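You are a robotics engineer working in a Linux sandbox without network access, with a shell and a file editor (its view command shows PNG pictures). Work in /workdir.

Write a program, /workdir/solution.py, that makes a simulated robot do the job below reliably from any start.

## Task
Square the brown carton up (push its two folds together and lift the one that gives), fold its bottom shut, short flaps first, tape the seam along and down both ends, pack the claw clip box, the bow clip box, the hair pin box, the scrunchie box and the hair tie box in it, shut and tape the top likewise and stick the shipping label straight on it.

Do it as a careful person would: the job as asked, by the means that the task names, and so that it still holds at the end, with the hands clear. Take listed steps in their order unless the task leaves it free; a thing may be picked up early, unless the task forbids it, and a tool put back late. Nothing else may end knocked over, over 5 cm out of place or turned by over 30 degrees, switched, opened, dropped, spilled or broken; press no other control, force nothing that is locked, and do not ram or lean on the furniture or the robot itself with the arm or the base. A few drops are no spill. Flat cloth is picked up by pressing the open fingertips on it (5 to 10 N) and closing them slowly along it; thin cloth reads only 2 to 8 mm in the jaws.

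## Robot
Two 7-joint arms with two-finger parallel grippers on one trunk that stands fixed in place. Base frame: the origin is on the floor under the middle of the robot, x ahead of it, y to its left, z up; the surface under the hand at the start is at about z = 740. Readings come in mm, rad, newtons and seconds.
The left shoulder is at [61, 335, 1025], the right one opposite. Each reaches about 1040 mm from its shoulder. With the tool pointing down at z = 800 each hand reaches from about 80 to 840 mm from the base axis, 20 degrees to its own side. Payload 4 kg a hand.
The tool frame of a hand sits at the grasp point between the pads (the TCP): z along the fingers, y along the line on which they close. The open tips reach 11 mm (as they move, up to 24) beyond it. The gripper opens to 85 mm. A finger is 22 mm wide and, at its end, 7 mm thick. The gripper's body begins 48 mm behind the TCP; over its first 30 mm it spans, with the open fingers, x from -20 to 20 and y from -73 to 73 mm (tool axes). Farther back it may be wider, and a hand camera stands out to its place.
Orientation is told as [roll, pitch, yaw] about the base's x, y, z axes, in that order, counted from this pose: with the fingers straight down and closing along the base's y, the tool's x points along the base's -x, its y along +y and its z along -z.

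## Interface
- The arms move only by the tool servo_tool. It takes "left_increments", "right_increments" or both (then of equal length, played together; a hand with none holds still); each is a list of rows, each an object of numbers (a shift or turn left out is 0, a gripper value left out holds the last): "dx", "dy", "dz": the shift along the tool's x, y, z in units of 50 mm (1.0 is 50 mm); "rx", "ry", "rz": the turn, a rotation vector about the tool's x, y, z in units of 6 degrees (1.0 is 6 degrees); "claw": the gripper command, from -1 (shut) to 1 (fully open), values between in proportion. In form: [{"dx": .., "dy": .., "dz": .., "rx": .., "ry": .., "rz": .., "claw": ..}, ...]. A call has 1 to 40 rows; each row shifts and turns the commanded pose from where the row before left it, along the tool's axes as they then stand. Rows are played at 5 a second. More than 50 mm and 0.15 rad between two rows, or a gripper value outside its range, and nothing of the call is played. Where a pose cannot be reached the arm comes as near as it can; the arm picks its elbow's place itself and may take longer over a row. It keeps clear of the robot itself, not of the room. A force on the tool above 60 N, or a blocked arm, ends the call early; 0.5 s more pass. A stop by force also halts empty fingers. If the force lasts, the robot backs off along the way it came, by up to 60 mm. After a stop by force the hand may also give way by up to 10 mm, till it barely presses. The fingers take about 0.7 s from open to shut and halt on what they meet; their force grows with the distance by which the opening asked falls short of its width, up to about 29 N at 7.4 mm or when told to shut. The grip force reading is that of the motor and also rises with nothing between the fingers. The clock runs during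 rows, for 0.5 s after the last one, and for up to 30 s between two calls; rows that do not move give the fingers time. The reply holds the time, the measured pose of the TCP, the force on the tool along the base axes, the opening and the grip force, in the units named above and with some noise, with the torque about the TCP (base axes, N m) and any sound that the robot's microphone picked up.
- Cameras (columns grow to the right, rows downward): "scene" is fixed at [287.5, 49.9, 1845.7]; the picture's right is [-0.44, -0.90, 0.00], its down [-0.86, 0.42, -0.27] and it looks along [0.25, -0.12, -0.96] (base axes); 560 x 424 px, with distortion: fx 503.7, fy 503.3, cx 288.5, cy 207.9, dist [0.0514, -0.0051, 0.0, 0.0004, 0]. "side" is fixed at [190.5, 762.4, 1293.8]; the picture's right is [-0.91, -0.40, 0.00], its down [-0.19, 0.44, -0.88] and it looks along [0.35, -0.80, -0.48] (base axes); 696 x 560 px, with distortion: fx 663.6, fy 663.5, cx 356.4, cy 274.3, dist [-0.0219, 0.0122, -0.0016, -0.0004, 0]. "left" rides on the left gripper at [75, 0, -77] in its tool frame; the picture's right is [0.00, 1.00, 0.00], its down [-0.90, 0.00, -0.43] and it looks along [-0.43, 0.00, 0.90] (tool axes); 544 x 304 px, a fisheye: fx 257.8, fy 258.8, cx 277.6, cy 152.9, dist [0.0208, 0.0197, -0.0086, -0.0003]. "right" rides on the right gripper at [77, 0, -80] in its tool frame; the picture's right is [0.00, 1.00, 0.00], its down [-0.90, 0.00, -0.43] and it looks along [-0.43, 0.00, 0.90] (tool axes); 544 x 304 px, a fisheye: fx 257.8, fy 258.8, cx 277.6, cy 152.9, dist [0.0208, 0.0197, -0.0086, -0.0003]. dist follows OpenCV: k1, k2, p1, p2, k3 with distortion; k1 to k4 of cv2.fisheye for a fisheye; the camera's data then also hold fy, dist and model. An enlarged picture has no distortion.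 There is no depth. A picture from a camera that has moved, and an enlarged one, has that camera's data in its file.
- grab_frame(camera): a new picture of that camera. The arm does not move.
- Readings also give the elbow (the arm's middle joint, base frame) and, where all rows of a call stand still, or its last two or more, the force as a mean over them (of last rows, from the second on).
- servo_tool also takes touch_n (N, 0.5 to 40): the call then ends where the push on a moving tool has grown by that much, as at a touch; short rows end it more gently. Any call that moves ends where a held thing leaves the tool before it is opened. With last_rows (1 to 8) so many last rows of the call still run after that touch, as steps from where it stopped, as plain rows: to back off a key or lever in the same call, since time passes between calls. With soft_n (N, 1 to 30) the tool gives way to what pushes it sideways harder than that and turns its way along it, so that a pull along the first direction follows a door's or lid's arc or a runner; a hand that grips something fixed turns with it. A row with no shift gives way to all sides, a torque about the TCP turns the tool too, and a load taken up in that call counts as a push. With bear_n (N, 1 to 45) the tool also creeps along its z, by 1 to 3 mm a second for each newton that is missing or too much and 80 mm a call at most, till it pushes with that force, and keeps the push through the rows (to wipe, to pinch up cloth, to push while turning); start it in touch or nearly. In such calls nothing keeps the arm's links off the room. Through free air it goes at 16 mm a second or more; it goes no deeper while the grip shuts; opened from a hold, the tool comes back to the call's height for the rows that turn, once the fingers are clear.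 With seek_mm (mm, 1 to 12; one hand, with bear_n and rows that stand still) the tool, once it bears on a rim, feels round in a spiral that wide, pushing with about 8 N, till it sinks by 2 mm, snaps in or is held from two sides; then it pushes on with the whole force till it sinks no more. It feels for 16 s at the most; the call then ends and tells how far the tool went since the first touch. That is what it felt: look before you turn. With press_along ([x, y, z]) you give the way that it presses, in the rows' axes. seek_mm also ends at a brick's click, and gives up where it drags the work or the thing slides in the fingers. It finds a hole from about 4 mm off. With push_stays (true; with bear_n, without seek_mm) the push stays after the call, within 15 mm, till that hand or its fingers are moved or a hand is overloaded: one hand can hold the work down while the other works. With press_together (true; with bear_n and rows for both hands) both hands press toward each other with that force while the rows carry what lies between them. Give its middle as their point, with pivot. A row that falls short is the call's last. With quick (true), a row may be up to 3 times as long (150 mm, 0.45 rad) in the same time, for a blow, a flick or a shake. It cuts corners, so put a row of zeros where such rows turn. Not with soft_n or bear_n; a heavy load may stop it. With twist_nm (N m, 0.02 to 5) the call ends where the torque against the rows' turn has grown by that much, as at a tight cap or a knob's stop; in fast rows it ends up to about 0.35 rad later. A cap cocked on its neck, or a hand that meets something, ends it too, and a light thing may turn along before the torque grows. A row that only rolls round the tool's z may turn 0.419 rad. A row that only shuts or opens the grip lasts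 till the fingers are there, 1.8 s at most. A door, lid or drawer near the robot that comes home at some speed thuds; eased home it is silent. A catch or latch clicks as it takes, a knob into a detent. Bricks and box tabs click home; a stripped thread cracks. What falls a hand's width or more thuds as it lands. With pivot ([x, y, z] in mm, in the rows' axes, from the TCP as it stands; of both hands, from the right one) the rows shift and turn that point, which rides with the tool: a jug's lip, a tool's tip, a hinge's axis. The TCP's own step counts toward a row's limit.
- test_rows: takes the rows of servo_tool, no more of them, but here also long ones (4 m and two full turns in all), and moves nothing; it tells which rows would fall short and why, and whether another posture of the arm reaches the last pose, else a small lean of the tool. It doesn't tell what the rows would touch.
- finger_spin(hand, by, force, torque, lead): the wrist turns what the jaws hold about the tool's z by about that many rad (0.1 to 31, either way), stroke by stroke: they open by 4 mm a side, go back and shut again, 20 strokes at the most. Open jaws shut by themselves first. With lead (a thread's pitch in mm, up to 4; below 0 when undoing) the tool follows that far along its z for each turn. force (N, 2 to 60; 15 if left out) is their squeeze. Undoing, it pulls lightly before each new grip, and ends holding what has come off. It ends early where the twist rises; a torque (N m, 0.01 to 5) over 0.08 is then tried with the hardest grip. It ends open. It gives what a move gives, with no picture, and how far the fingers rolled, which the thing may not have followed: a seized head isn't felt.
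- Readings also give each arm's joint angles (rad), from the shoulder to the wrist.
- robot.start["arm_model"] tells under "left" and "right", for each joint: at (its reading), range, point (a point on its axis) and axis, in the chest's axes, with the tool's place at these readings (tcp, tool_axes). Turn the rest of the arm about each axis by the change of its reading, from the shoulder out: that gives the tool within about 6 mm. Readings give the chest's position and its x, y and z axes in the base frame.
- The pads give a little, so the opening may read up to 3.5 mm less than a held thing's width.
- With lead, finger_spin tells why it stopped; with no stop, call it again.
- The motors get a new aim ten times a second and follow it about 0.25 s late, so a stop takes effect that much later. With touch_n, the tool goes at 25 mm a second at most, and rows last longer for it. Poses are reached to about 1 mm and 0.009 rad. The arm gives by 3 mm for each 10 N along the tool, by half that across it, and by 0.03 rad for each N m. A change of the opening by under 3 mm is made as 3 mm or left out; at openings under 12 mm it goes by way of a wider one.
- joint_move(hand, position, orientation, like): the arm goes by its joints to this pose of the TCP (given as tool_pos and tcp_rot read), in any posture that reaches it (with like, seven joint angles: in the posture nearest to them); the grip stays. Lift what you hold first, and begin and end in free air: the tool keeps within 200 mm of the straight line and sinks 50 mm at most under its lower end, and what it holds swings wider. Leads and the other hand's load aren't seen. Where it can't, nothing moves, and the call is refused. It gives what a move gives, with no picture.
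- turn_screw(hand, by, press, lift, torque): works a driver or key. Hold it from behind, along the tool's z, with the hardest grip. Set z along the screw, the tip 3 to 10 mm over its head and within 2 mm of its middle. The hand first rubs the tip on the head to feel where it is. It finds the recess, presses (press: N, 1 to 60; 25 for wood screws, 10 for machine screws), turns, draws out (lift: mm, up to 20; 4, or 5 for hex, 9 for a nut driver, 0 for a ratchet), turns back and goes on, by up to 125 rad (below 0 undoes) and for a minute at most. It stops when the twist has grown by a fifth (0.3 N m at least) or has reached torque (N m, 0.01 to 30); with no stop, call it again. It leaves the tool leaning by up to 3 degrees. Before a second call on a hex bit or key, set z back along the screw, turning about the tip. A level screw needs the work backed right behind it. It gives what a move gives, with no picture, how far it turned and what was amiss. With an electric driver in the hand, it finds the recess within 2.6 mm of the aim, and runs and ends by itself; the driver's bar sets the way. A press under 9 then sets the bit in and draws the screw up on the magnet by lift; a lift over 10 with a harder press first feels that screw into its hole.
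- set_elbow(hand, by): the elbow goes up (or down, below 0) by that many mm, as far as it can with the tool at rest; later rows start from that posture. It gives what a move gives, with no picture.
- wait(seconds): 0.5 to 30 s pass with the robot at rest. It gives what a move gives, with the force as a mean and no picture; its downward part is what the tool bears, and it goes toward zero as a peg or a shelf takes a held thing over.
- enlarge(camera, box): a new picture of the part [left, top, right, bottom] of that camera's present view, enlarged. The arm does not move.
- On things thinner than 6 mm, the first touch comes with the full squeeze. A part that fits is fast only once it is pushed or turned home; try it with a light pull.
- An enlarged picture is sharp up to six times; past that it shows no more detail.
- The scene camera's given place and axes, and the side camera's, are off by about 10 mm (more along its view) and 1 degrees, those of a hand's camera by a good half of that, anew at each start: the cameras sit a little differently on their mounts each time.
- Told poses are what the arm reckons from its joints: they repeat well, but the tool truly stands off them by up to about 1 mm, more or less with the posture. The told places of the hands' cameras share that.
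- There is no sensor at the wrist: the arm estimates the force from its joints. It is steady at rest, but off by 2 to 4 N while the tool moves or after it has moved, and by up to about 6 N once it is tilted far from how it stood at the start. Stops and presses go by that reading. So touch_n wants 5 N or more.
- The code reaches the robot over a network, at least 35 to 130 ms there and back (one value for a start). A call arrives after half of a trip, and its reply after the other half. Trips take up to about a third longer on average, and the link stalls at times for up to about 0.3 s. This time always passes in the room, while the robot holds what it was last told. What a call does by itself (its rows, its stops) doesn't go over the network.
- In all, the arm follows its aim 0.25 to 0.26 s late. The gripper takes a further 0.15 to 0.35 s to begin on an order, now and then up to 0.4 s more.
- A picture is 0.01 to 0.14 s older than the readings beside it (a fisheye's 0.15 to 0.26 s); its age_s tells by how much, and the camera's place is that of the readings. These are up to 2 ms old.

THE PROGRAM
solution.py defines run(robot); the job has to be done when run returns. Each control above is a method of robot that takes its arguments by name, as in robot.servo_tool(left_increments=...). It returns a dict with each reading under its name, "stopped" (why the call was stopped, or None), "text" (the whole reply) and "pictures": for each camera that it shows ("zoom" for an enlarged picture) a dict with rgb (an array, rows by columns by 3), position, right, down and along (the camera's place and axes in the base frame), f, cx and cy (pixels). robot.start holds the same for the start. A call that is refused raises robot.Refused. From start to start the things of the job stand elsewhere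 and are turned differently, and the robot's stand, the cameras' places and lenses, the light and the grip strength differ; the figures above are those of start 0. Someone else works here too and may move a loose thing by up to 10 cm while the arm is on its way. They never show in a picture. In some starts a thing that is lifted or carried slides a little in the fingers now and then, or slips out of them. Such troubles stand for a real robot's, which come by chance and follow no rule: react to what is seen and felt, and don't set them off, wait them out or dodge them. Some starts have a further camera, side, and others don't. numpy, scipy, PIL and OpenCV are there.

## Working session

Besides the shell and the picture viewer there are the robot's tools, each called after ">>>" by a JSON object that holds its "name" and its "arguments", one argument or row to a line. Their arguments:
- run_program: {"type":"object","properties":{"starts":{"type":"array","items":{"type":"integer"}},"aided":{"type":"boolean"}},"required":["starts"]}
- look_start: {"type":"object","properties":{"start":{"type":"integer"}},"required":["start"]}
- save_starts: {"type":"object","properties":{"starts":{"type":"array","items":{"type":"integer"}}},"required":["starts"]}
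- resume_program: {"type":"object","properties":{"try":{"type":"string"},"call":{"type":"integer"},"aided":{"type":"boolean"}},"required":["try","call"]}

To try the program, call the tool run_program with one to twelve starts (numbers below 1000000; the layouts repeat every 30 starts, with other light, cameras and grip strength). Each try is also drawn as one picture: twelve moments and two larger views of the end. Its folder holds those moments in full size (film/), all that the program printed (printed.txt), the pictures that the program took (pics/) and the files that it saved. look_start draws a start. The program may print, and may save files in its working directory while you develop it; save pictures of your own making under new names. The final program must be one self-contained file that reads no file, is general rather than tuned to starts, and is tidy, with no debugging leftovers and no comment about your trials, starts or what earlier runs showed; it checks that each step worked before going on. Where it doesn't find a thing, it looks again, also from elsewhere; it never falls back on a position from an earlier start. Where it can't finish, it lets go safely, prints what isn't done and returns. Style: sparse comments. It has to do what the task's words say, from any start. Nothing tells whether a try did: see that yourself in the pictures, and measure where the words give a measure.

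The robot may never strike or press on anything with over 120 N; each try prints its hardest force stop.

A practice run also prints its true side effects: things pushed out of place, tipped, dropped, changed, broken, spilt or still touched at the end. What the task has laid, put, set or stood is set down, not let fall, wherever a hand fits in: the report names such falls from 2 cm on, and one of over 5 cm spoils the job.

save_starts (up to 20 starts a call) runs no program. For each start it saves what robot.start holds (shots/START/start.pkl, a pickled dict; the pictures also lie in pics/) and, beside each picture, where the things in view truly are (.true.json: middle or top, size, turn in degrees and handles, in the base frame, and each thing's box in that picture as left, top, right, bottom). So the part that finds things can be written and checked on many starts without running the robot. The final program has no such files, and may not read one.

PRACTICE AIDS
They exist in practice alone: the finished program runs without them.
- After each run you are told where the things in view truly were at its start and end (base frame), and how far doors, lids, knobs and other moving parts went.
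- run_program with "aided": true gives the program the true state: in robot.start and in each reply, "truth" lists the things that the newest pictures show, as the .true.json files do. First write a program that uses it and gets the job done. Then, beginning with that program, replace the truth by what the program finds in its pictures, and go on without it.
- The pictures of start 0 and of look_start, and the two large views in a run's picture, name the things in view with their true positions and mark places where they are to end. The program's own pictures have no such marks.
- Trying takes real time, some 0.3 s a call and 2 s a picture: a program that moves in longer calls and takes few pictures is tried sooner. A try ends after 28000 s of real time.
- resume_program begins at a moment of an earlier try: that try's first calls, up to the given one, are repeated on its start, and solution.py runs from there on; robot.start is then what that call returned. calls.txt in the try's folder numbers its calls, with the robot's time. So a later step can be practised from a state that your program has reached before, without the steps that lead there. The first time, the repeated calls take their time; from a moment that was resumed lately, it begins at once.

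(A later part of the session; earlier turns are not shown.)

```bash
cd /workdir && cat src/see.py; sed -n 1,200p src/job.py
```

```text
class Eyes(Bot):
    """Knows where the things are."""

    def __init__(self, robot):
        super().__init__(robot)
        self.mount, self.views = {}, []
        self.place, self.axis, self.roll, self.shear, self.flaps = None, -Y, 0, 2., OPEN
        self.seen_roll, self.in_hand = 0, SAGGED
        self.gun = self.label = self.tray = None
        self.boxes = {}

    def top(self):
        return TOP_UPSIDE_DOWN if self.roll == 90 else TOP_UPRIGHT

    def view(self, h):
        self.wait(.5)
        view = View(self.call('grab_frame', camera=h)['pictures'][h], self.pose(h), self.gap(h))
        if h in self.mount:
            view.settle(*self.mount[h])
        return view

    def look(self, h, target, along, distance, ups):
        other = HANDS[h == 'left']
        if norm((self.aim[other][0]-target)[:2]) < 330:
            self.park(other)
        self.stage(h, self.choose(h, [[viewpoint(target, along, distance, up)] for up in ups], ()), 85, ())
        return self.view(h)

    def find(self, name, h, search, target, distance, ups, along=-Z, middle=lambda found: found[0], good=GOOD):
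        """Looks again, from elsewhere, until the thing is plainly seen near the picture's middle."""
        self.views = []
        for k in range(6):
            with suppress(NoWay):
                self.views = [self.look(h, target, along, distance, ups[k:]+ups[:k])]+self.views[:2]
                found, agree = search(self.views)
                if agree > .6:
                    off, target = norm((middle(found)-target)[:2]), at_height(middle(found), target[2])
                    if agree > max(GOOD, good-.03*k) and off < 60:
                        return found
                else:
                    distance = 420
            along = .35*heading(100+140*k)-Z
        raise Failed(f'the {name} is not plainly seen')

    def confirm(self, name, place, fitted):
        found, agree = fitted
        if agree < .7 or norm((found[0]-place)[:2]) > 11:
            raise Failed(f'the {name} is not where it was')

    # The first look round

    def calibrate(self, h):
        side = 1 if h == 'left' else -1

        def look(target, tilt, distance, up):
            target = at_height(target+self.random.normal(0, 15, 3), TABLE)
            return self.look(h, target, tilt-Z, distance, [heading(side*(up+d)) for d in (0, 30, -30)])

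        def settle(error, margin):
            for view in views:
                view.settle(error, wood, margin)

        self.mount.pop(h, None)
        views = [look(V(x, side*y, 0), ahead*X, 430, up) for x, y, ahead, up in ((470, 240, 0, 90), (480, 280, 0, 0), (640, 140, .4, -20))]
        wood = wood_tint(views)
        settle(np.zeros(6), 25)
        carton = largest(views, TABLE, 'card')[1]
        self.room.put('leaflet', carton+400*X, 0, (400, 900, 265))
        views += [look(carton, tilt, distance, up) for tilt, distance, up in ((0*X, 260, 0), (-.2*side*Y, 310, -80), (.3*X, 420, -125))]
        settle(np.zeros(6), 25)
        x, agree = fit_mount(views)
        if agree < .9:
            raise Failed(f'the {h} camera does not show the flat carton plainly')
        settle(x[3:], 3)
        self.mount[h] = x[3:], wood
        self.place, self.axis = at_height(x, TABLE), heading(x[2])
        return views

    def survey(self):
        self.room.put('things', V(560, 0, 0), 0, (700, 1500, 110))
        self.room.put('leaflet', V(880, 0, 0), 0, (400, 900, 265))
        for _ in range(2):
            middles, radii = self.arm['right'].balls(self.joints('right')[None])
            self.room.wall = min(NEAREST_WALL, (middles[0, :, 1]-radii).min()-20)
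            self.park('right', 85)
        views = self.calibrate('left')
        self.park('left')
        views += self.calibrate('right')
        near, far = table_corners(views)
        on_table = [view.within(near, far) for view in views]
        found = {'leaflet': find_leaflet(on_table), 'label': best_fit(search_label(views)), 'gun': best_fit(search_gun(views))}
        for name, (_, agree) in found.items():
            if agree < .75:
                raise Failed(f'the {name} is not plainly seen')
        self.boxes = {name: largest(views, TABLE+30, name)[1] for name in BOXES}
        self.tray = find_tray(on_table)
        self.room.set_corner(*near[:2])
        self.room.drop('things')
        self.room.put('tray', *self.tray, (218, 212, 38))
        self.note_leaflet(*found['leaflet'][0])
        self.note_label(*found['label'][0])
        self.note_gun(*found['gun'][0])

    def note_leaflet(self, edge, axes):
        R = axes @ turn(X, -33)
        self.room.boxes['leaflet'] = edge+axes @ V(0, 87, 133)+60*R[:, 1], R, V(212, 60, 160)

    # The carton

    def note_carton(self):
        points = np.concatenate(carton_parts(0*Z, 0, self.roll, self.shear, self.flaps))-TABLE*Z
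        low, high = points.min(0), points.max(0)
        middle = self.place+frame(Z, self.axis) @ (low+high)/2
        self.room.put('carton', middle, bearing(self.axis), (*(high-low)[:2], high[2]))

    def see_carton(self, h='left'):
        def search(views):
            return best_fit(search_carton(views, self.place, self.axis, (self.roll, self.seen_roll), self.shear, self.flaps), .86)

        self.note_carton()
        u, v = self.axis, across(self.axis)
        if self.roll % 180:
            way = at_height(self.place, self.top()), 320, [v, -u, u, -v]
        elif self.shear < 15:
            way = self.place-30*v, 400, [v, -v, u, -u]
        else:
            way = self.place+50*Z, 380, [-v, u, -u, v], .55*v-Z
        self.place, self.axis, self.roll, self.shear, self.flaps = self.find('carton', h, search, *way)
        self.seen_roll = self.roll
        self.note_carton()

    def confirm_carton(self, *hands):
        views = [self.view(h) for h in hands]
        self.confirm('carton', self.place, fit_carton(views, self.place, self.axis, self.roll, self.shear, self.flaps))

    def seam_is_taped(self):
        self.see_carton()
        t, g, middle = -self.axis, across(self.axis), at_height(self.place, self.top())
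        shows = [np.quantile(stands_out(self.views[0], middle+np.outer(range(-90, 91, 15), t), g), .2)]
        for h, n in (('left', t), ('right', -t)):
            end = middle+LONG/2*n
            view = self.look(h, end-20*Z, -.83*n-Z, 220, [n, across(n), -across(n)])
            shows.append(stands_out(view, end-np.outer((20, 30), Z), g).min())
        return min(shows) > .17 and self.flaps[2:].min() > 75

    # The gun

    def note_gun(self, roller, axes):
        self.gun = roller, axes
        for part, middle, half in (('handle', V(-222, 30, 0), V(75, 13, 17)), ('roll', V(-104, 57, 0), V(52, 52, 29)),
                                   ('roller', V(-25, 10, 0), V(39, 24, 29))):
            self.room.boxes['gun '+part] = roller+axes @ middle, axes, half

    def note_grip(self):
        self.arm['left'].load = gun_balls(self.in_hand)

    def see_gun(self):
        def middle(pose):
            return pose[0]+pose[1] @ V(-150, 30, 0)

        self.note_gun(*self.find('tape gun', 'left', lambda views: best_fit(search_gun(views)),
                                 at_height(middle(self.gun), GUN_AXIS), 300, [-Y, Y, X], middle=middle))
        return self.gun

    def see_grip(self):
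        view = self.view('left')
        (p, R), gun = view.pose, held(view.pose, self.in_hand)
        (roller, axes), agree = fit_gun([view], gun, IN_FINGERS, gun[1], 'white')
        if agree < GOOD:
            raise Failed('the gun does not sit in the hand as it should')
        place = (p-roller) @ axes
        self.in_hand = gun_grip(np.arcsin(axes[:, 0] @ R[:, 2])/DEG, -place[0], place[2])
        self.note_grip()

    # The boxes and the label

    def floor_at(self, spot):
        middle, yaw = self.tray
        return TRAY_FLOOR if np.abs((spot-middle) @ turn(Z, yaw))[:2].max() < 100 else TABLE

    def see_box(self, name):
        pose = self.find(name, 'right', lambda views: best_fit(search_box(views, name, self.floor_at)),
                         at_height(self.boxes[name], TABLE+25), 250, [X, Y, -Y, -X], good=.93)
        self.boxes[name] = pose[0]
        return pose

    def confirm_box(self, name, box):
        """A fallen box may rest on the tray's rim, which it takes two views to tell."""
        views = [self.view('right'), self.views[0]]
        self.confirm(name, box[0], best_fit(fit_box(views[:n], name, box, spread) for n, spread in ((1, ON_TABLE), (2, TUMBLED))))

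    def is_packed(self, name):
        self.see_carton('right')
        found = patches(chart(self.views[:1], TABLE+50, name) > .5)
        spots = [np.abs((middle-self.place) @ frame(Z, self.axis)) for area, middle, *_ in found if area > 700]
        return any(a < LONG/2 and b < SHORT/2 for a, b, _ in spots)

    def note_label(self, middle, axes):
        self.label = middle, axes
        self.room.put('feeder', middle+60*axes[:, 0], bearing(axes[:, 0]), (110, 100, 106))

    def see_label(self):
        self.note_label(*self.find('label', 'left', lambda views: best_fit(search_label(views), .88), self.label[0], 240, [X, -Y, Y]))
        return self.label

    def see_pinch(self, pinch):
        """The right camera tells how the label sits in the left hand."""
        view, (p, R) = self.view('right'), self.pose('left')
        middle, axes = held((p, R), pinch)
        pivot = p+R[:, 2]*tip_reach(0)
        starts = [(pivot+T @ (middle-pivot), T @ axes) for T in (turn(axes[:, 2], angle) for angle in (0, 25, -25))]
        (middle, axes), agree = best_fit(fit_label([view], start, axes) for start in starts)
        if agree < .7:
            raise Failed('the label is not in the hand')
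        return (p-middle) @ axes, axes.T @ R


class Job(Eyes):
    def __init__(self, robot):
        super().__init__(robot)
        self.spot = self.seam = self.gun_home = self.gun_rest = self.way_back = self.pinch = None
        self.gun_taken = self.tape_laid = self.label_laid = False

    def attempt(self, step, *args):
        for again in range(7):
            try:
                if again:
                    self.let_go()
                step(*args)
                return True
            except Exception as trouble:
                print(f'{step.__name__}: {trouble}')
        return False

    def let_go(self):
        """Sets down what the hands hold and takes them clear."""
        self.carrying.clear()
        self.wait(1)
        if not self.gun_taken or self.gap('left') < 10:
            self.note_empty_hand()
        if self.way_back:
            self.put_box_back()
        for h in HANDS*2:
            with suppress(Failed):
                self.withdraw_gun() if h == 'left' and self.gun_taken else self.withdraw(h)
            self.free_elbow()
        if self.gun_taken:
            self.park('right')
            self.put_gun_back()
        with suppress(Failed):
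            self.park('right', 85)
        self.park('left', None if self.pinch else 85)
        self.park('right', 85)

    def withdraw(self, h):
        p, R = self.aim[h] = self.pose(h)
        if p[2] < 950:
            if h == 'right' or not self.pinch:
                self.grip(h, min(85, self.gap(h)+12))
            self.go(h, (p-40*R[:, 2]+10*Z, R), step=10)
            self.nudge(h, Z*max(0, 980-self.aim[h][0][2]), step=25)

    # Squaring up

    def make_room(self):
        """Slides the flat carton until it lies across the robot's front and the hands fit at its folds and flaps."""
        rim = V(*[(a, b, 5) for a in np.linspace(-FLAT/2, FLAT/2, 13) for b in np.linspace(-118, 118, 9)
                  if abs(a) == FLAT/2 or abs(b) == 118])
        fingers = V(*[(side*(FLAT/2+a), b, z) for side in (1, -1) for a, z in ((23, 5), (30, 30), (38, 55)) for b in (-z/2-9, 0, z/2+9)])
        balls = [balls_at(at_folds(-FLAT/2*X, X, (side, 0), 0, -7), Arm.HAND)[0] for side in (1, -1)]
        wrist = V((-73, -325, 440), (-33, -325, 440))
        steps = np.arange(-96, 97, 6)
        moves = V(*[(x, y, yaw) for x in steps for y in steps for yaw in range(-102, -77, 4)])

        def room(points, shifts, yaws):
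            return self.room.distance(placed(points, middle+shifts, yaws), ('table', 'carton')).min(1)

        def room_at_folds(shifts, yaws):
            hands = [self.room.distance(placed(B[:, :3], middle+shifts, yaws), ('table', 'carton'))-B[:, 3] for B in balls]
            return np.min([room(fingers, shifts, yaws), room(wrist, shifts, yaws)-45, np.max([free.min(1) for free in hands], 0)], 0)

        for need in (3, 1, -1, -4, -7):
            middle, u = self.place, self.axis
            yaw = bearing(u)
            if abs(yaw+90) < 15 and room_at_folds(0*Z[None], V(yaw))[0] > need and middle[0] > self.room.edge+110:
                return middle-FLAT/2*u, u
            shifts, yaws = moves*(1, 1, 0), moves[:, 2]
            margin = np.minimum.reduce([room_at_folds(shifts, yaws)-8, room(rim, shifts, yaws)-3,
                                        room(rim, shifts/2, (yaws+yaw)/2)+5, middle[0]+shifts[:, 0]-self.room.edge-125])
            far_right = np.maximum(0, -120-middle[1]-shifts[:, 1])
            best = np.argmax(20*np.minimum(margin, 0)+np.minimum(margin, 20)-.2*norm(shifts)-np.abs(yaws+90)-far_right)
            self.slide_carton(middle+shifts[best], yaws[best])
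            self.see_carton()
        raise Failed('no room beside the folds')

    def slide_carton(self, place, yaw):
        start, end = (self.place, bearing(self.axis)), (place, yaw)
        routes = [first_good([sliding(start, end, reach, side) for side in (1, -1)], lambda route: self.ease(h, route))
                  for h, reach in zip(HANDS, (-150, 130))]
        pairs = list(zip(*routes))
        self.stage_both(pairs, 0)
        self.confirm_carton(*HANDS)
        self.both(pairs[1])
        self.place, self.axis = place, heading(yaw)
        self.both(*pairs[2:-1], step=4)
        self.both(pairs[-1], step=25)

    def push_folds(self):
        fold, u = self.make_room()

        def opening(stance, slide):
            angles = [*range(28, 50, 2), *range(50, 93, 3), *range(88, 46, -4)]
            slid = np.maximum.accumulate(np.interp(angles, (42, 80), (0, slide)))
            path = [at_folds(fold+s*u, u, stance, a, np.interp(a, (26, 50), (14, 2))) for a, s in zip(angles, slid)]
            away = [shift(path[-1][0], 5*Z-12*u), shift(path[-1][1], 40*u-8*Z)]
            return path+[away, lifted(away, 110)]

        def route(i, stance):
            return [pair[i] for pair in [at_folds(fold, u, stance, 0, -7, z) for z in (130, 0)]+opening(stance, slide)]

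        def both_at(*how):
            return [at_folds(fold, u, stance, *how)[i] for i, stance in enumerate(stances)]

        def span():
            return norm(np.subtract(*[p+R[:, 2]*tip_reach(0) for p, R in map(self.pose, HANDS)]))

        slide = first_good(range(0, 111, 10), lambda s: self.hand_room([p[0] for p in opening((1, 0), s)[15:-2]]), 3)
        stances = [first_good(STANCES, lambda s: self.ease(h, route(i, s)), 15) for i, h in enumerate(HANDS)]
        pairs = list(zip(route(0, stances[0]), route(1, stances[1])))
        self.stage_both(pairs, 0)
        self.confirm_carton(*HANDS)
        self.both(both_at(0, -7, 18))
        if self.both(both_at(0, -7, 1.5), step=4, touch_n=12):
            raise Failed('a finger met something beside the fold')
        for height, press in ((-1.2, 26), (0, 30), (-2, 31)):
            self.both(both_at(0, -7, height), both_at(0, 9, height), both_at(6, 9, height), both_at(6, press, height), step=3)
            flat = span()
            self.both(*[both_at(a, np.interp(a, (14, 26), (press, 14)), height) for a in range(7, 27)])
            if span() < flat-4:
                break
            self.both(both_at(10, 9, height), both_at(0, 5, height), step=5)
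        else:
            raise Failed('the folds do not give')
        self.place, self.shear = fold+(slide+165)*u, 38
        if self.both(*pairs[2:-2], touch_n=40):
            raise Failed('the carton resists')
        self.both(pairs[-2], step=8)
        self.both(pairs[-1])

    def set_creases(self):
        """Bends the walls past square and holds them there, since card springs back."""
        u, v, angle = self.axis, across(self.axis), self.shear
        fold = self.place-(105+75*np.cos(angle*DEG))*u

        def pressing(aside):
            R = lean(turn(Z, aside) @ v, Z, 52)
            return [touching(fold+105*u-out*v+z*Z, Z, R, 60) for out, z in ((135, 130), (135, 30), (108, 12), (108, -1.5))]

        def pushing(stance):
            path = [at_right_wall(fold, u, a, stance) for a in (*np.arange(max(26, angle-14), 130, 4), 131)]
            return [shift(path[0], 15*u+120*Z), shift(path[0], 15*u)]+path

        stance = first_good(STANCES, lambda s: self.ease('right', pushing(s)), 15)
        push = pushing(stance)
        self.park('right')
        with self.kept_free(np.concatenate(balls_at(push, Arm.WRIST))):
            hold = first_good(map(pressing, (0, 10, -10)), lambda route: self.ease('left', route, alone=False), 10)
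            self.stage('left', hold, 60)
        self.go('left', *hold[1:3], step=25)
        self.go('left', hold[3], step=4)
        self.stage('right', push, 0)
        self.confirm_carton('right')
        self.go('right', push[1], step=25)
        self.place, self.shear = fold+108*u, 88
        self.go('right', *push[2:])
        self.wait(20)
        self.go('right', *[at_right_wall(fold, u, a, stance) for a in range(128, 60, -5)])
        self.nudge('right', 20*u, step=8)
        self.nudge('right', 130*Z)
        self.note_carton()
        self.park('right')
        self.go('left', hold[2], step=6)
        self.go('left', hold[1], hold[0])

    def square_up(self):
        for _ in range(6):
            self.see_carton()
            if self.shear > 84:
                return
            if self.shear < 18:
                self.push_folds()
            else:
                self.set_creases()
        raise Failed('the carton does not stay square')

    # Turning

    def roominess(self, h, poses, spots, yaws, skip=(), load=NO_LOAD):
        """For each spot and yaw of the carton, the margin that wrist and hand keep in poses given in its axes."""
        balls = np.r_[Arm.WRIST, Arm.HAND, load]
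        P = placed(balls_at(poses, balls)[..., :3], spots, yaws)
        reach = norm(P[:, :, 0]-self.arm[h].shoulder)
        free = self.room.distance(P, ('table', 'carton', *skip))-balls[:, 3]+15*(np.arange(len(balls)) > 1)
        return np.minimum.reduce([free.min((1, 2)), reach.min(1)-250, 720-reach.max(1)])

    def work_place(self):
        """The spot and the heading of the seam that leave most room for all the work."""
        x, y, yaws = V(*[(x, y, a) for x in range(400, 581, 10) for y in range(-160, 101, 10) for a in range(36, 61, 4)]).T
        spots, here = np.c_[x, y, 0*x], TABLE*Z
        around = V(*[(x, y, TABLE+12) for x in np.linspace(-130, 130, 7) for y in np.linspace(-145, 145, 7) if np.hypot(x, y) < 165])
        margins = [self.room.distance(spots[:, None]+around, ('table', 'carton')).min(1)+20, x-self.room.edge-95, y-self.room.wall-490]
        tops = TOP_UPSIDE_DOWN, TOP_UPRIGHT
        margins += [self.roominess('left', taping(here, X, top, SAGGED, *TAPE_PASS), spots, yaws, ('gun',), gun_balls(SAGGED)) for top in tops]
        flaps = [pair for top in tops for a in (-18, 45, 95) for pair in (at_short_flaps(here, X, top, a), at_long_flaps(here, X, top, a, 62))]
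        for i, h in enumerate(HANDS):
```

```bash
cd /workdir && sed -n 200,640p src/job.py
```

```text
        for i, h in enumerate(HANDS):
            rolling = sum(turning((here, -Y, 180), (here, -Y, 270), h, 45, 35, 180), [])
            margins += [self.roominess(h, [pair[i] for pair in flaps], spots, yaws), self.roominess(h, rolling[::3], spots, 0*yaws)]
        cost = np.exp(-np.array(margins)/15).sum(0)+1e-4*norm(spots-V(490, -50, 0))
        return spots[cost.argmin()]+here, heading(yaws[cost.argmin()])

    def turn_carton(self, place, axis, roll):
        """Takes the carton between both hands by its end walls."""
        start, end = (self.place, self.axis, self.roll), (place, axis, roll)
        if roll == self.roll:
            options = [(tilt, slope, 0) for slope in (60, 70, 45) for tilt in (15, -25, 0, 35)]
        else:
            options = [(tilt, slope, 180) for slope in (27, 35, 20, 45) for tilt in (45, 35, 57)]
        routes = [turning(start, end, h, *first_good(options, lambda o: self.ease(h, sum(turning(start, end, h, *o), []))))
                  for h in HANDS]
        come, carry, leave = [list(zip(*part)) for part in zip(*routes)]
        self.stage_both(come+carry+leave, 56)
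        self.confirm_carton(*HANDS)
        self.both(come[1])
        self.both(come[2], step=10)
        self.both(carry[0], step=3)
        if roll != self.roll:
            self.flaps = OPEN
        self.place, self.axis, self.roll = end
        self.both(*carry[1:-1], step=12)
        self.both(carry[-1], step=3)
        self.both(leave[0], step=3)
        self.both(leave[1], step=12)
        self.both(leave[2])

    def turn_to(self, roll):
        self.spot, self.seam = self.work_place()
        for _ in range(7):
            self.see_carton()
            if self.roll >= roll:
                return
            ready = abs(wrap(bearing(self.axis)+90)) < 18 and norm(self.place-self.spot) < 70
            self.turn_carton(self.spot, -Y, self.roll+90*ready)
        raise Failed('the carton does not turn over')

    def line_up(self):
        """Looks at the carton and sets it right if it is off its place."""
        for _ in range(3):
            self.see_carton()
            if abs(wrap(bearing(-self.axis)-bearing(self.seam))) < 6 and norm(self.place-self.spot) < 22:
                return
            self.turn_carton(self.spot, -self.seam, self.roll)
        raise Failed('the carton does not stay in its place')

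    # Flaps

    def bend_flaps(self, paths, seconds):
        """Both hands bend two opposite flaps at once, so that the carton stays where it is, and crease them."""

        def outline(path):
            return [lifted(path[0], 45), *path[::5], path[-1], path[len(path)//2], lifted(path[len(path)//2], 70)]

        path = first_good(paths, lambda p: self.ease_both(outline(p)), 15)
        self.stage_both(outline(path), 0)
        self.confirm_carton(*HANDS)
        self.both(path[0], step=12)
        self.both(*path[1:], touch_n=25)
        self.wait(seconds)
        reached = np.argmin([norm(left[0]-self.aim['left'][0]) for left, _ in path])
        self.both(*path[reached:min(reached-1, len(path)//2):-2] or path[:1])
        self.both(lifted([self.aim[h] for h in HANDS], 70), step=15)

    def fold_short_flaps(self):
        """Creased this far, they spring back no higher than level."""
        self.line_up()
        if self.flaps[2:].max() > 12:
            self.spread_long_flaps()
        where = self.place, -self.axis, self.top()
        self.bend_flaps([[at_short_flaps(*where, a) for a in range(-18, 153, 5)]], 12)
        self.flaps = np.r_[90, 90, self.flaps[2:]]
        self.see_carton()
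        if self.flaps[:2].min() < 60:
            raise Failed('a short flap does not stay folded')

    def fold_long_flaps(self):
        self.line_up()
        where, start = (self.place, -self.axis, self.top()), round(self.flaps[2:].min())
        self.bend_flaps([[at_long_flaps(*where, start-30, slope, max(0, -.7*start))]+[at_long_flaps(*where, a, slope) for a in range(start-30, 96, 4)]
                         for slope in (55, 62)], 6)
        self.flaps = V(90, 90, 50, 50)
        self.see_carton()
        if self.flaps[2:].min() < 38:
            raise Failed('a long flap does not stay folded')

    def spread_long_flaps(self):
        self.line_up()
        where, start = (self.place, -self.axis, self.top()), round(self.flaps[2:].max())
        self.bend_flaps([[in_long_flaps(*where, a) for a in range(-12-max(start, 0), 61, 4)]], 2)
        self.flaps = np.r_[self.flaps[:2], -30, -30]
        self.see_carton()
        if self.flaps[2:].max() > -15:
            raise Failed('a long flap does not stay open')

    def hold_seam(self):
        where = self.place, -self.axis, self.top()
        seams = [on_seam(*where, *way) for way in ((60, 0), (50, 0), (60, 6), (55, 12))]
        gun_way = [self.aim['left']]+taping(*where, self.in_hand, TAPE_START[::2], TAPE_FIRST_END[3::3])
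        with self.kept_free(self.sweep('left', self.joints('left'), gun_way)):
            route = first_good([[shift(s, 80*Z), s, beside_seam(*where)] for s in seams], lambda r: self.ease('right', r, alone=False), 13)
            self.stage('right', route, 50)
        self.confirm_carton('right')
        self.go('right', shift(route[1], 60*Z))
        self.go('right', shift(route[1], -7*Z), step=4)
        self.flaps = OPEN+90
        self.note_carton()

    # Taping

    def note_empty_hand(self):
        self.gun_taken, self.arm['left'].load, self.arm['left'].bend = False, NO_LOAD, 0

    def tape_route(self, grip):
        where = self.place, -self.axis, self.top()
        return [before_taping(*where, grip)]+taping(*where, grip, *TAPE_PASS)

    def right_gun(self, gun):
        on_edge = gun[1][2, 2] > -.7
        ways = [(off_its_edge if on_edge else off_its_back)(gun, self.gun_home, side, about) for about in (0, 180) for side in (1, -1)]
        come, pivot, carry = first_good(ways, lambda way: self.ease('left', sum(way, []), ('gun',)), 15)
        self.stage('left', come+pivot+carry, 85 if on_edge else 55, ('gun',))
        if self.go('left', come[1], step=8, touch_n=12):
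            raise Failed('the hand met something on its way to the gun')
        self.grip('left', 0 if on_edge else 20.5)
        self.go('left', *pivot, step=5)
        self.grip('left', 0)
        self.note_gun(*self.gun_home)
        self.go('left', *carry[:-1], step=8, angle=3)
        self.grip('left', 85 if on_edge else 55)
        self.go('left', carry[-1], step=8)

    def take_gun(self):
        """Lifted in a light grip, the gun tips until its handle bears on the hand, and then sits firmly."""
        for _ in range(3):
            gun = self.see_gun()
            if gun[1][2, 2] > .7:
                break
            self.right_gun(gun)
        else:
            raise Failed('the gun does not lie right side up')

        def route(slant):
            pick = holding(*gun, gun_grip(slant, 183.5))
            return [shift(pick, 110*Z), pick, shift(pick, 190*np.sin((38-slant)*DEG)*Z), shift(pick, 190*Z)]

        def ease(bend):
            self.arm['left'].bend = bend
            picking = max(self.ease('left', route(s), ('gun',)) for s in (16, 4))
            return min(picking, self.ease('left', self.tape_route(SAGGED), ('carton', 'gun')))

        self.arm['left'].bend = max((1, -1), key=ease)
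        slant = first_good((20, 16, 12, 8, 4), lambda s: self.ease('left', route(s), ('gun',)), 15)
        above, pick, tipped, high = route(slant)
        self.stage('left', [above, pick, high], 55, ('gun',))
        self.go('left', shift(pick, 45*Z))
        self.confirm('tape gun', gun[0], fit_gun([self.view('left')], gun))
        if self.go('left', pick, step=8, touch_n=12):
            raise Failed('the hand met something on its way to the gun')
        self.grip('left', 20.5)
        if not 19 < self.gap('left') < 27:
            raise Failed('the handle is not between the fingers')
        if self.gun_home is None:
            self.gun_home, self.gun_rest = gun, shift(pick, -4*gun[1][:, 0])
        self.gun_taken, self.in_hand = True, SAGGED
        self.room.drop('gun')
        self.note_grip()
        self.go('left', tipped, step=4)
        self.grip('left', 0)
        self.carrying.add('left')
        self.go('left', high, step=15)

    def withdraw_gun(self):
        self.aim['left'] = self.pose('left')
        roller = held(self.aim['left'], self.in_hand)[0]
        if roller[2] < self.top()+40 and norm((roller-self.place)[:2]) < 200:
            if roller[2] < self.top()+5:
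                self.nudge('left', 20*self.axis*np.sign((roller-self.place) @ self.axis)-20*across(self.axis), step=6)
            self.nudge('left', Z*(self.top()+60-roller[2])-60*across(self.axis), step=12)

    def put_gun_back(self):
        self.stage('left', [shift(self.gun_rest, 190*Z), self.gun_rest], None, ('gun', 'leaflet'))
        self.go('left', shift(self.gun_rest, 120*Z), step=20)
        self.go('left', shift(self.gun_rest, Z), step=6)
        self.carrying.discard('left')
        self.grip('left', 50)
        self.note_empty_hand()
        self.note_gun(*self.gun_home)
        self.nudge('left', 40*Z, step=10)
        self.nudge('left', 150*Z)

    def return_gun(self):
        if not self.gun_taken:
            self.take_gun()
        self.park('right')
        self.put_gun_back()
        (roller, axes), (home, home_axes) = self.see_gun(), self.gun_home
        if norm(roller-home) > 30 or norm(rotvec(axes.T @ home_axes)) > 10*DEG:
            raise Failed('the gun does not lie where it lay')
        self.gun_home = None

    def run_tape(self):
        where = self.place, -self.axis, self.top()

        def poses(*stretches):
            return taping(*where, self.in_hand, *stretches)

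        self.stage('left', self.tape_route(self.in_hand), None, ('carton', 'gun'), True)
        self.see_grip()
        self.hold_seam()
        self.see_grip()
        self.go('left', *poses(TAPE_START), step=15)
        self.heard = ''
        self.go('left', *poses(TAPE_FIRST_END), step=3.5)
        if 'rip' not in self.heard:
            raise Failed('the tape did not take')
        self.in_hand = shift(self.in_hand, X*(2.5-self.lag('left')[2]))
        aside = beside_seam(*where)
        self.nudge('right', 25*Z, step=6)
        self.go('right', shift(aside, 25*Z), step=10, gap=0)
        self.go('right', shift(aside, -8*Z), step=4)
        self.go('left', *poses(TAPE_TOP), step=5)
        self.go('left', *poses(TAPE_FAR_END), step=3)
        for tilt in range(50, 17, -4):
            depth = np.interp(tilt, (18, 34), (-38, -51))
            self.go('left', *poses([(107+(62-tilt)*.15, depth, tilt)]), step=4, angle=2)
            if 'snap' in self.heard:
                break
        else:
            raise Failed('the tape was not cut')
        self.tape_laid = True
        self.go('left', *poses([(150, depth, tilt)]), step=5)
        self.go('left', *poses(TAPE_LEAVE[1:]), step=20, angle=5)
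        self.nudge('right', 30*Z, step=10)
        self.nudge('right', 90*Z+30*across(self.axis))

    def tape_seam(self):
        if not self.tape_laid:
            self.line_up()
            self.park('right')
            self.take_gun()
            self.run_tape()
        if self.gun_home is not None:
            self.return_gun()
        taped, self.tape_laid = self.seam_is_taped(), False
        if not taped:
            raise Failed('the tape does not run along the seam and down both ends')

    # Packing

    def grip_box(self, name, span):
        self.grip('right', span-5)
        if abs(self.gap('right')-span+1) > 3:
            raise Failed(f'the {name} is not between the fingers')

    def free_spot(self):
        spots = MAP[::8, :280:8].reshape(-1, 3)+(TABLE+10)*Z
        reach = norm(spots-self.arm['right'].shoulder)
        room = [self.room.distance(spots, ('table',)), spots[:, 0]-self.room.edge+20, reach-300, 780-reach]
        return at_height(spots[np.min(room, 0).argmax()], TABLE)

    def lay_flat(self, name):
        """Takes a box that has not landed flat to a free spot and leans it till it topples."""
        size, spot = BOXES[name], self.free_spot()
        for _ in range(3):
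            box = self.see_box(name)
            if abs(box[1][2, 2]) > .85:
                return box
            path = self.choose('right', [toppling(box, size, spot, way, side) for way in (1, -1) for side in (1, -1)], ())
            self.stage('right', path, size[2]+16, ())
            if self.go('right', path[1], step=6, touch_n=8):
                self.nudge('right', 2*Z)
            self.grip_box(name, size[2])
            self.boxes[name] = spot
            self.go('right', *path[2:4], step=15)
            self.go('right', path[4], step=5, touch_n=12)
            self.grip('right', size[2]+8)
            self.go('right', *path[5:], step=8)
        raise Failed(f'the {name} does not lie flat')

    def pack(self, name, aside, floor, lengthwise=False):
        """Sets a box down aside from the carton's middle, at the height floor."""
        self.park('left')
        if self.is_packed(name):
            return
        if norm(self.place-self.spot) > 30:
            self.line_up()
            self.park('left')
        box = self.lay_flat(name)
        middle, along = box[0], level(box[1][:, 0])
        length, width, height = BOXES[name]
        span, hold = (length if lengthwise else width), min(height-8, 17)
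        inward = -np.sign(aside)*across(-self.axis)
        outward = middle-at_height(self.arm['right'].shoulder, middle[2])
        tilt = turn(across(outward), -np.interp(norm(outward), (660, 740), (0, 9)))

        def route(x):
            R = tilt @ lean(-x, Z, 85)
            pick = at_tip(middle+(height/2-hold)*Z, R, span)
            slope = 90+np.arcsin(R[:, 2] @ x)/DEG
            rest = at_tip(at_height(self.place-abs(aside)*inward, floor+height-hold), lean(-inward, Z, slope), span)
            above = shift(pick, -90*R[:, 2])
            high = at_height(above[0]-unit(outward)*np.interp(norm(outward), (600, 740), (0, 70)), 970), R
            return [above, pick, above, high, (at_height(rest[0], 970), rest[1]), rest]

        x = across(along) if lengthwise else along
        _, pick, above, high, over, rest = path = self.choose('right', [route(x), route(-x)], ('carton', 'tray'))
        self.stage('right', path, span+11, ('carton', 'tray'))
        self.go('right', shift(pick, -(hold+12)*pick[1][:, 2]))
        self.confirm_box(name, box)
        if self.go('right', pick, step=5, touch_n=12) and norm(self.aim['right'][0]-pick[0]) > 6:
            # Opening under pressure draws aside what a finger has come down on.
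            self.play({'right': [self.aim['right']]*12}, {'right': 85}, bear_n=8)
            raise Failed(f'the hand met something on its way to the {name}')
        self.grip_box(name, span)
        self.way_back = name, span, [high, above, pick]
        self.carrying.add('right')
        self.nudge('right', 30*Z, step=8)
        self.go('right', above, high, over, step=25)
        self.confirm_carton('right')
        self.go('right', rest, step=5, touch_n=12)
        self.carrying.clear()
        self.way_back = None
        self.grip('right', span+8)
        self.nudge('right', -25*rest[1][:, 2], step=6)
        self.go('right', over, step=20)
        if not self.is_packed(name):
            raise Failed(f'the {name} is not in the carton')

    def put_box_back(self):
        (name, span, (high, above, pick)), self.way_back = self.way_back, None
        here = self.aim['right'] = self.pose('right')
        if self.gap('right') < span-3.5:
            self.boxes[name] = here[0]
            return
        if norm((here[0]-pick[0])[:2]) > 40:
            self.go('right', (at_height(here[0], high[0][2]), here[1]), high, above, step=25)
        self.go('right', pick, step=5, touch_n=12)

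    # Labelling

    def take_label(self):
        """Peels the label off, held in a way that lets the arm lay it too."""
        self.see_carton()
        label = self.see_label()

        def ease(side, yaw):
            return min(self.ease('left', peeling(*label, side)), self.ease('left', laying(self.place, heading(yaw), label_pinch(side))))

        ways = [(side, yaw) for yaw in (bearing(-self.axis), 60, 70, 80, 90) for side in (35, 50, 65, 80)]
        side, yaw = first_good(ways, lambda way: ease(*way), 15)
        if yaw != ways[0][1]:
            self.turn_carton(self.place, -heading(yaw), 270)
            self.see_carton()
        _, before, pinch, peeled, high = path = peeling(*label, side)
        self.stage('left', path, 30)
        self.confirm('label', label[0], fit_label([self.view('left')], label))
        self.go('left', before)
        if self.go('left', pinch, step=8, touch_n=12):
            raise Failed('the hand met something on its way to the label')
        self.grip('left', 0)
        self.pinch = label_pinch(side)
        self.go('left', peeled, step=4)
        self.go('left', high, step=20)

    def dab(self, along, height):
        return at_tip(label_place(self.place, -self.axis)-along*self.axis+height*Z, frame(-Z, -self.axis), 34)

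    def lay_label(self):
        """The right hand presses the label's far end on before the left one lets go."""
        for _ in range(3):
            path = laying(self.place, -self.axis, self.pinch)[1:]
            self.stage('left', path)
            with self.kept_free(self.sweep('left', self.joints('left'), path, 7)):
                self.stage('right', [self.dab(70, 130), self.dab(38, 0), self.dab(22, 0)], 34, alone=True)
            believed, self.pinch = self.pinch, None
            self.pinch = self.see_pinch(believed)
            if norm(believed[0]-self.pinch[0]) < 6 and norm(rotvec(believed[1].T @ self.pinch[1])) < 3*DEG:
                break
            self.park('right')
        _, _, low, out, clear = laying(self.place, -self.axis, self.pinch)
        self.confirm_carton('right')
        self.go('left', low, step=5)
        self.go('right', self.dab(38, 60), self.dab(38, 15))
        self.go('right', self.dab(38, -4), step=4)
        self.pinch, self.label_laid = None, True
        self.go('right', self.dab(38, 5), self.dab(22, 5), self.dab(22, -4), step=4)
        self.grip('left', 14)
        self.go('left', out, step=5)
        self.go('left', clear)
        self.go('right', self.dab(22, 12), step=4)

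    def stick_label(self):
        if not self.label_laid:
            if not self.pinch:
                self.take_label()
            self.lay_label()
        self.park('left')
        self.stage('right', [self.dab(22, 60), self.dab(-40, 0), self.dab(41, 0)], 34)
        for along in (22, 5, -12, -27, -40, 41):
            self.go('right', self.dab(along, 12), step=12)
            self.go('right', self.dab(along, -4), self.dab(along, 12), step=4)
        self.go('right', self.dab(41, 90), step=20)
        self.see_carton()
        (_, axes), agree = fit_label(self.views, (label_place(self.place, -self.axis), frame(Z, -self.axis)))
        if agree < .7:
            raise Failed('the label is not on the carton')
        if abs(axes[:, 1] @ self.axis) > np.sin(5*DEG):
            print('The label sits askew.')

    def steps(self):
        return [('find the things', self.survey),
                ('square the carton up', self.square_up),
                ('turn it bottom up', self.turn_to, 90),
                ('fold the short bottom flaps', self.fold_short_flaps),
                ('fold the long bottom flaps', self.fold_long_flaps),
                ('tape the bottom', self.tape_seam),
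                ('stand it upright', self.turn_to, 270),
                ('spread the top flaps', self.spread_long_flaps),
                *[('pack the '+name, self.pack, name, *place) for name, place in PACKING.items()],
                ('fold the short top flaps', self.fold_short_flaps),
                ('fold the long top flaps', self.fold_long_flaps),
                ('tape the top', self.tape_seam),
                ('stick the label on', self.stick_label),
                ('clear the hands', self.let_go)]

    def work(self):
        steps = self.steps()
        while steps and self.attempt(*steps[0][1:]):
            steps.pop(0)
        if steps:
            self.pinch = None
            self.attempt(self.let_go)
            print('Not done:', ', '.join(step[0] for step in steps))


def run(robot):
    Job(robot).work()
```

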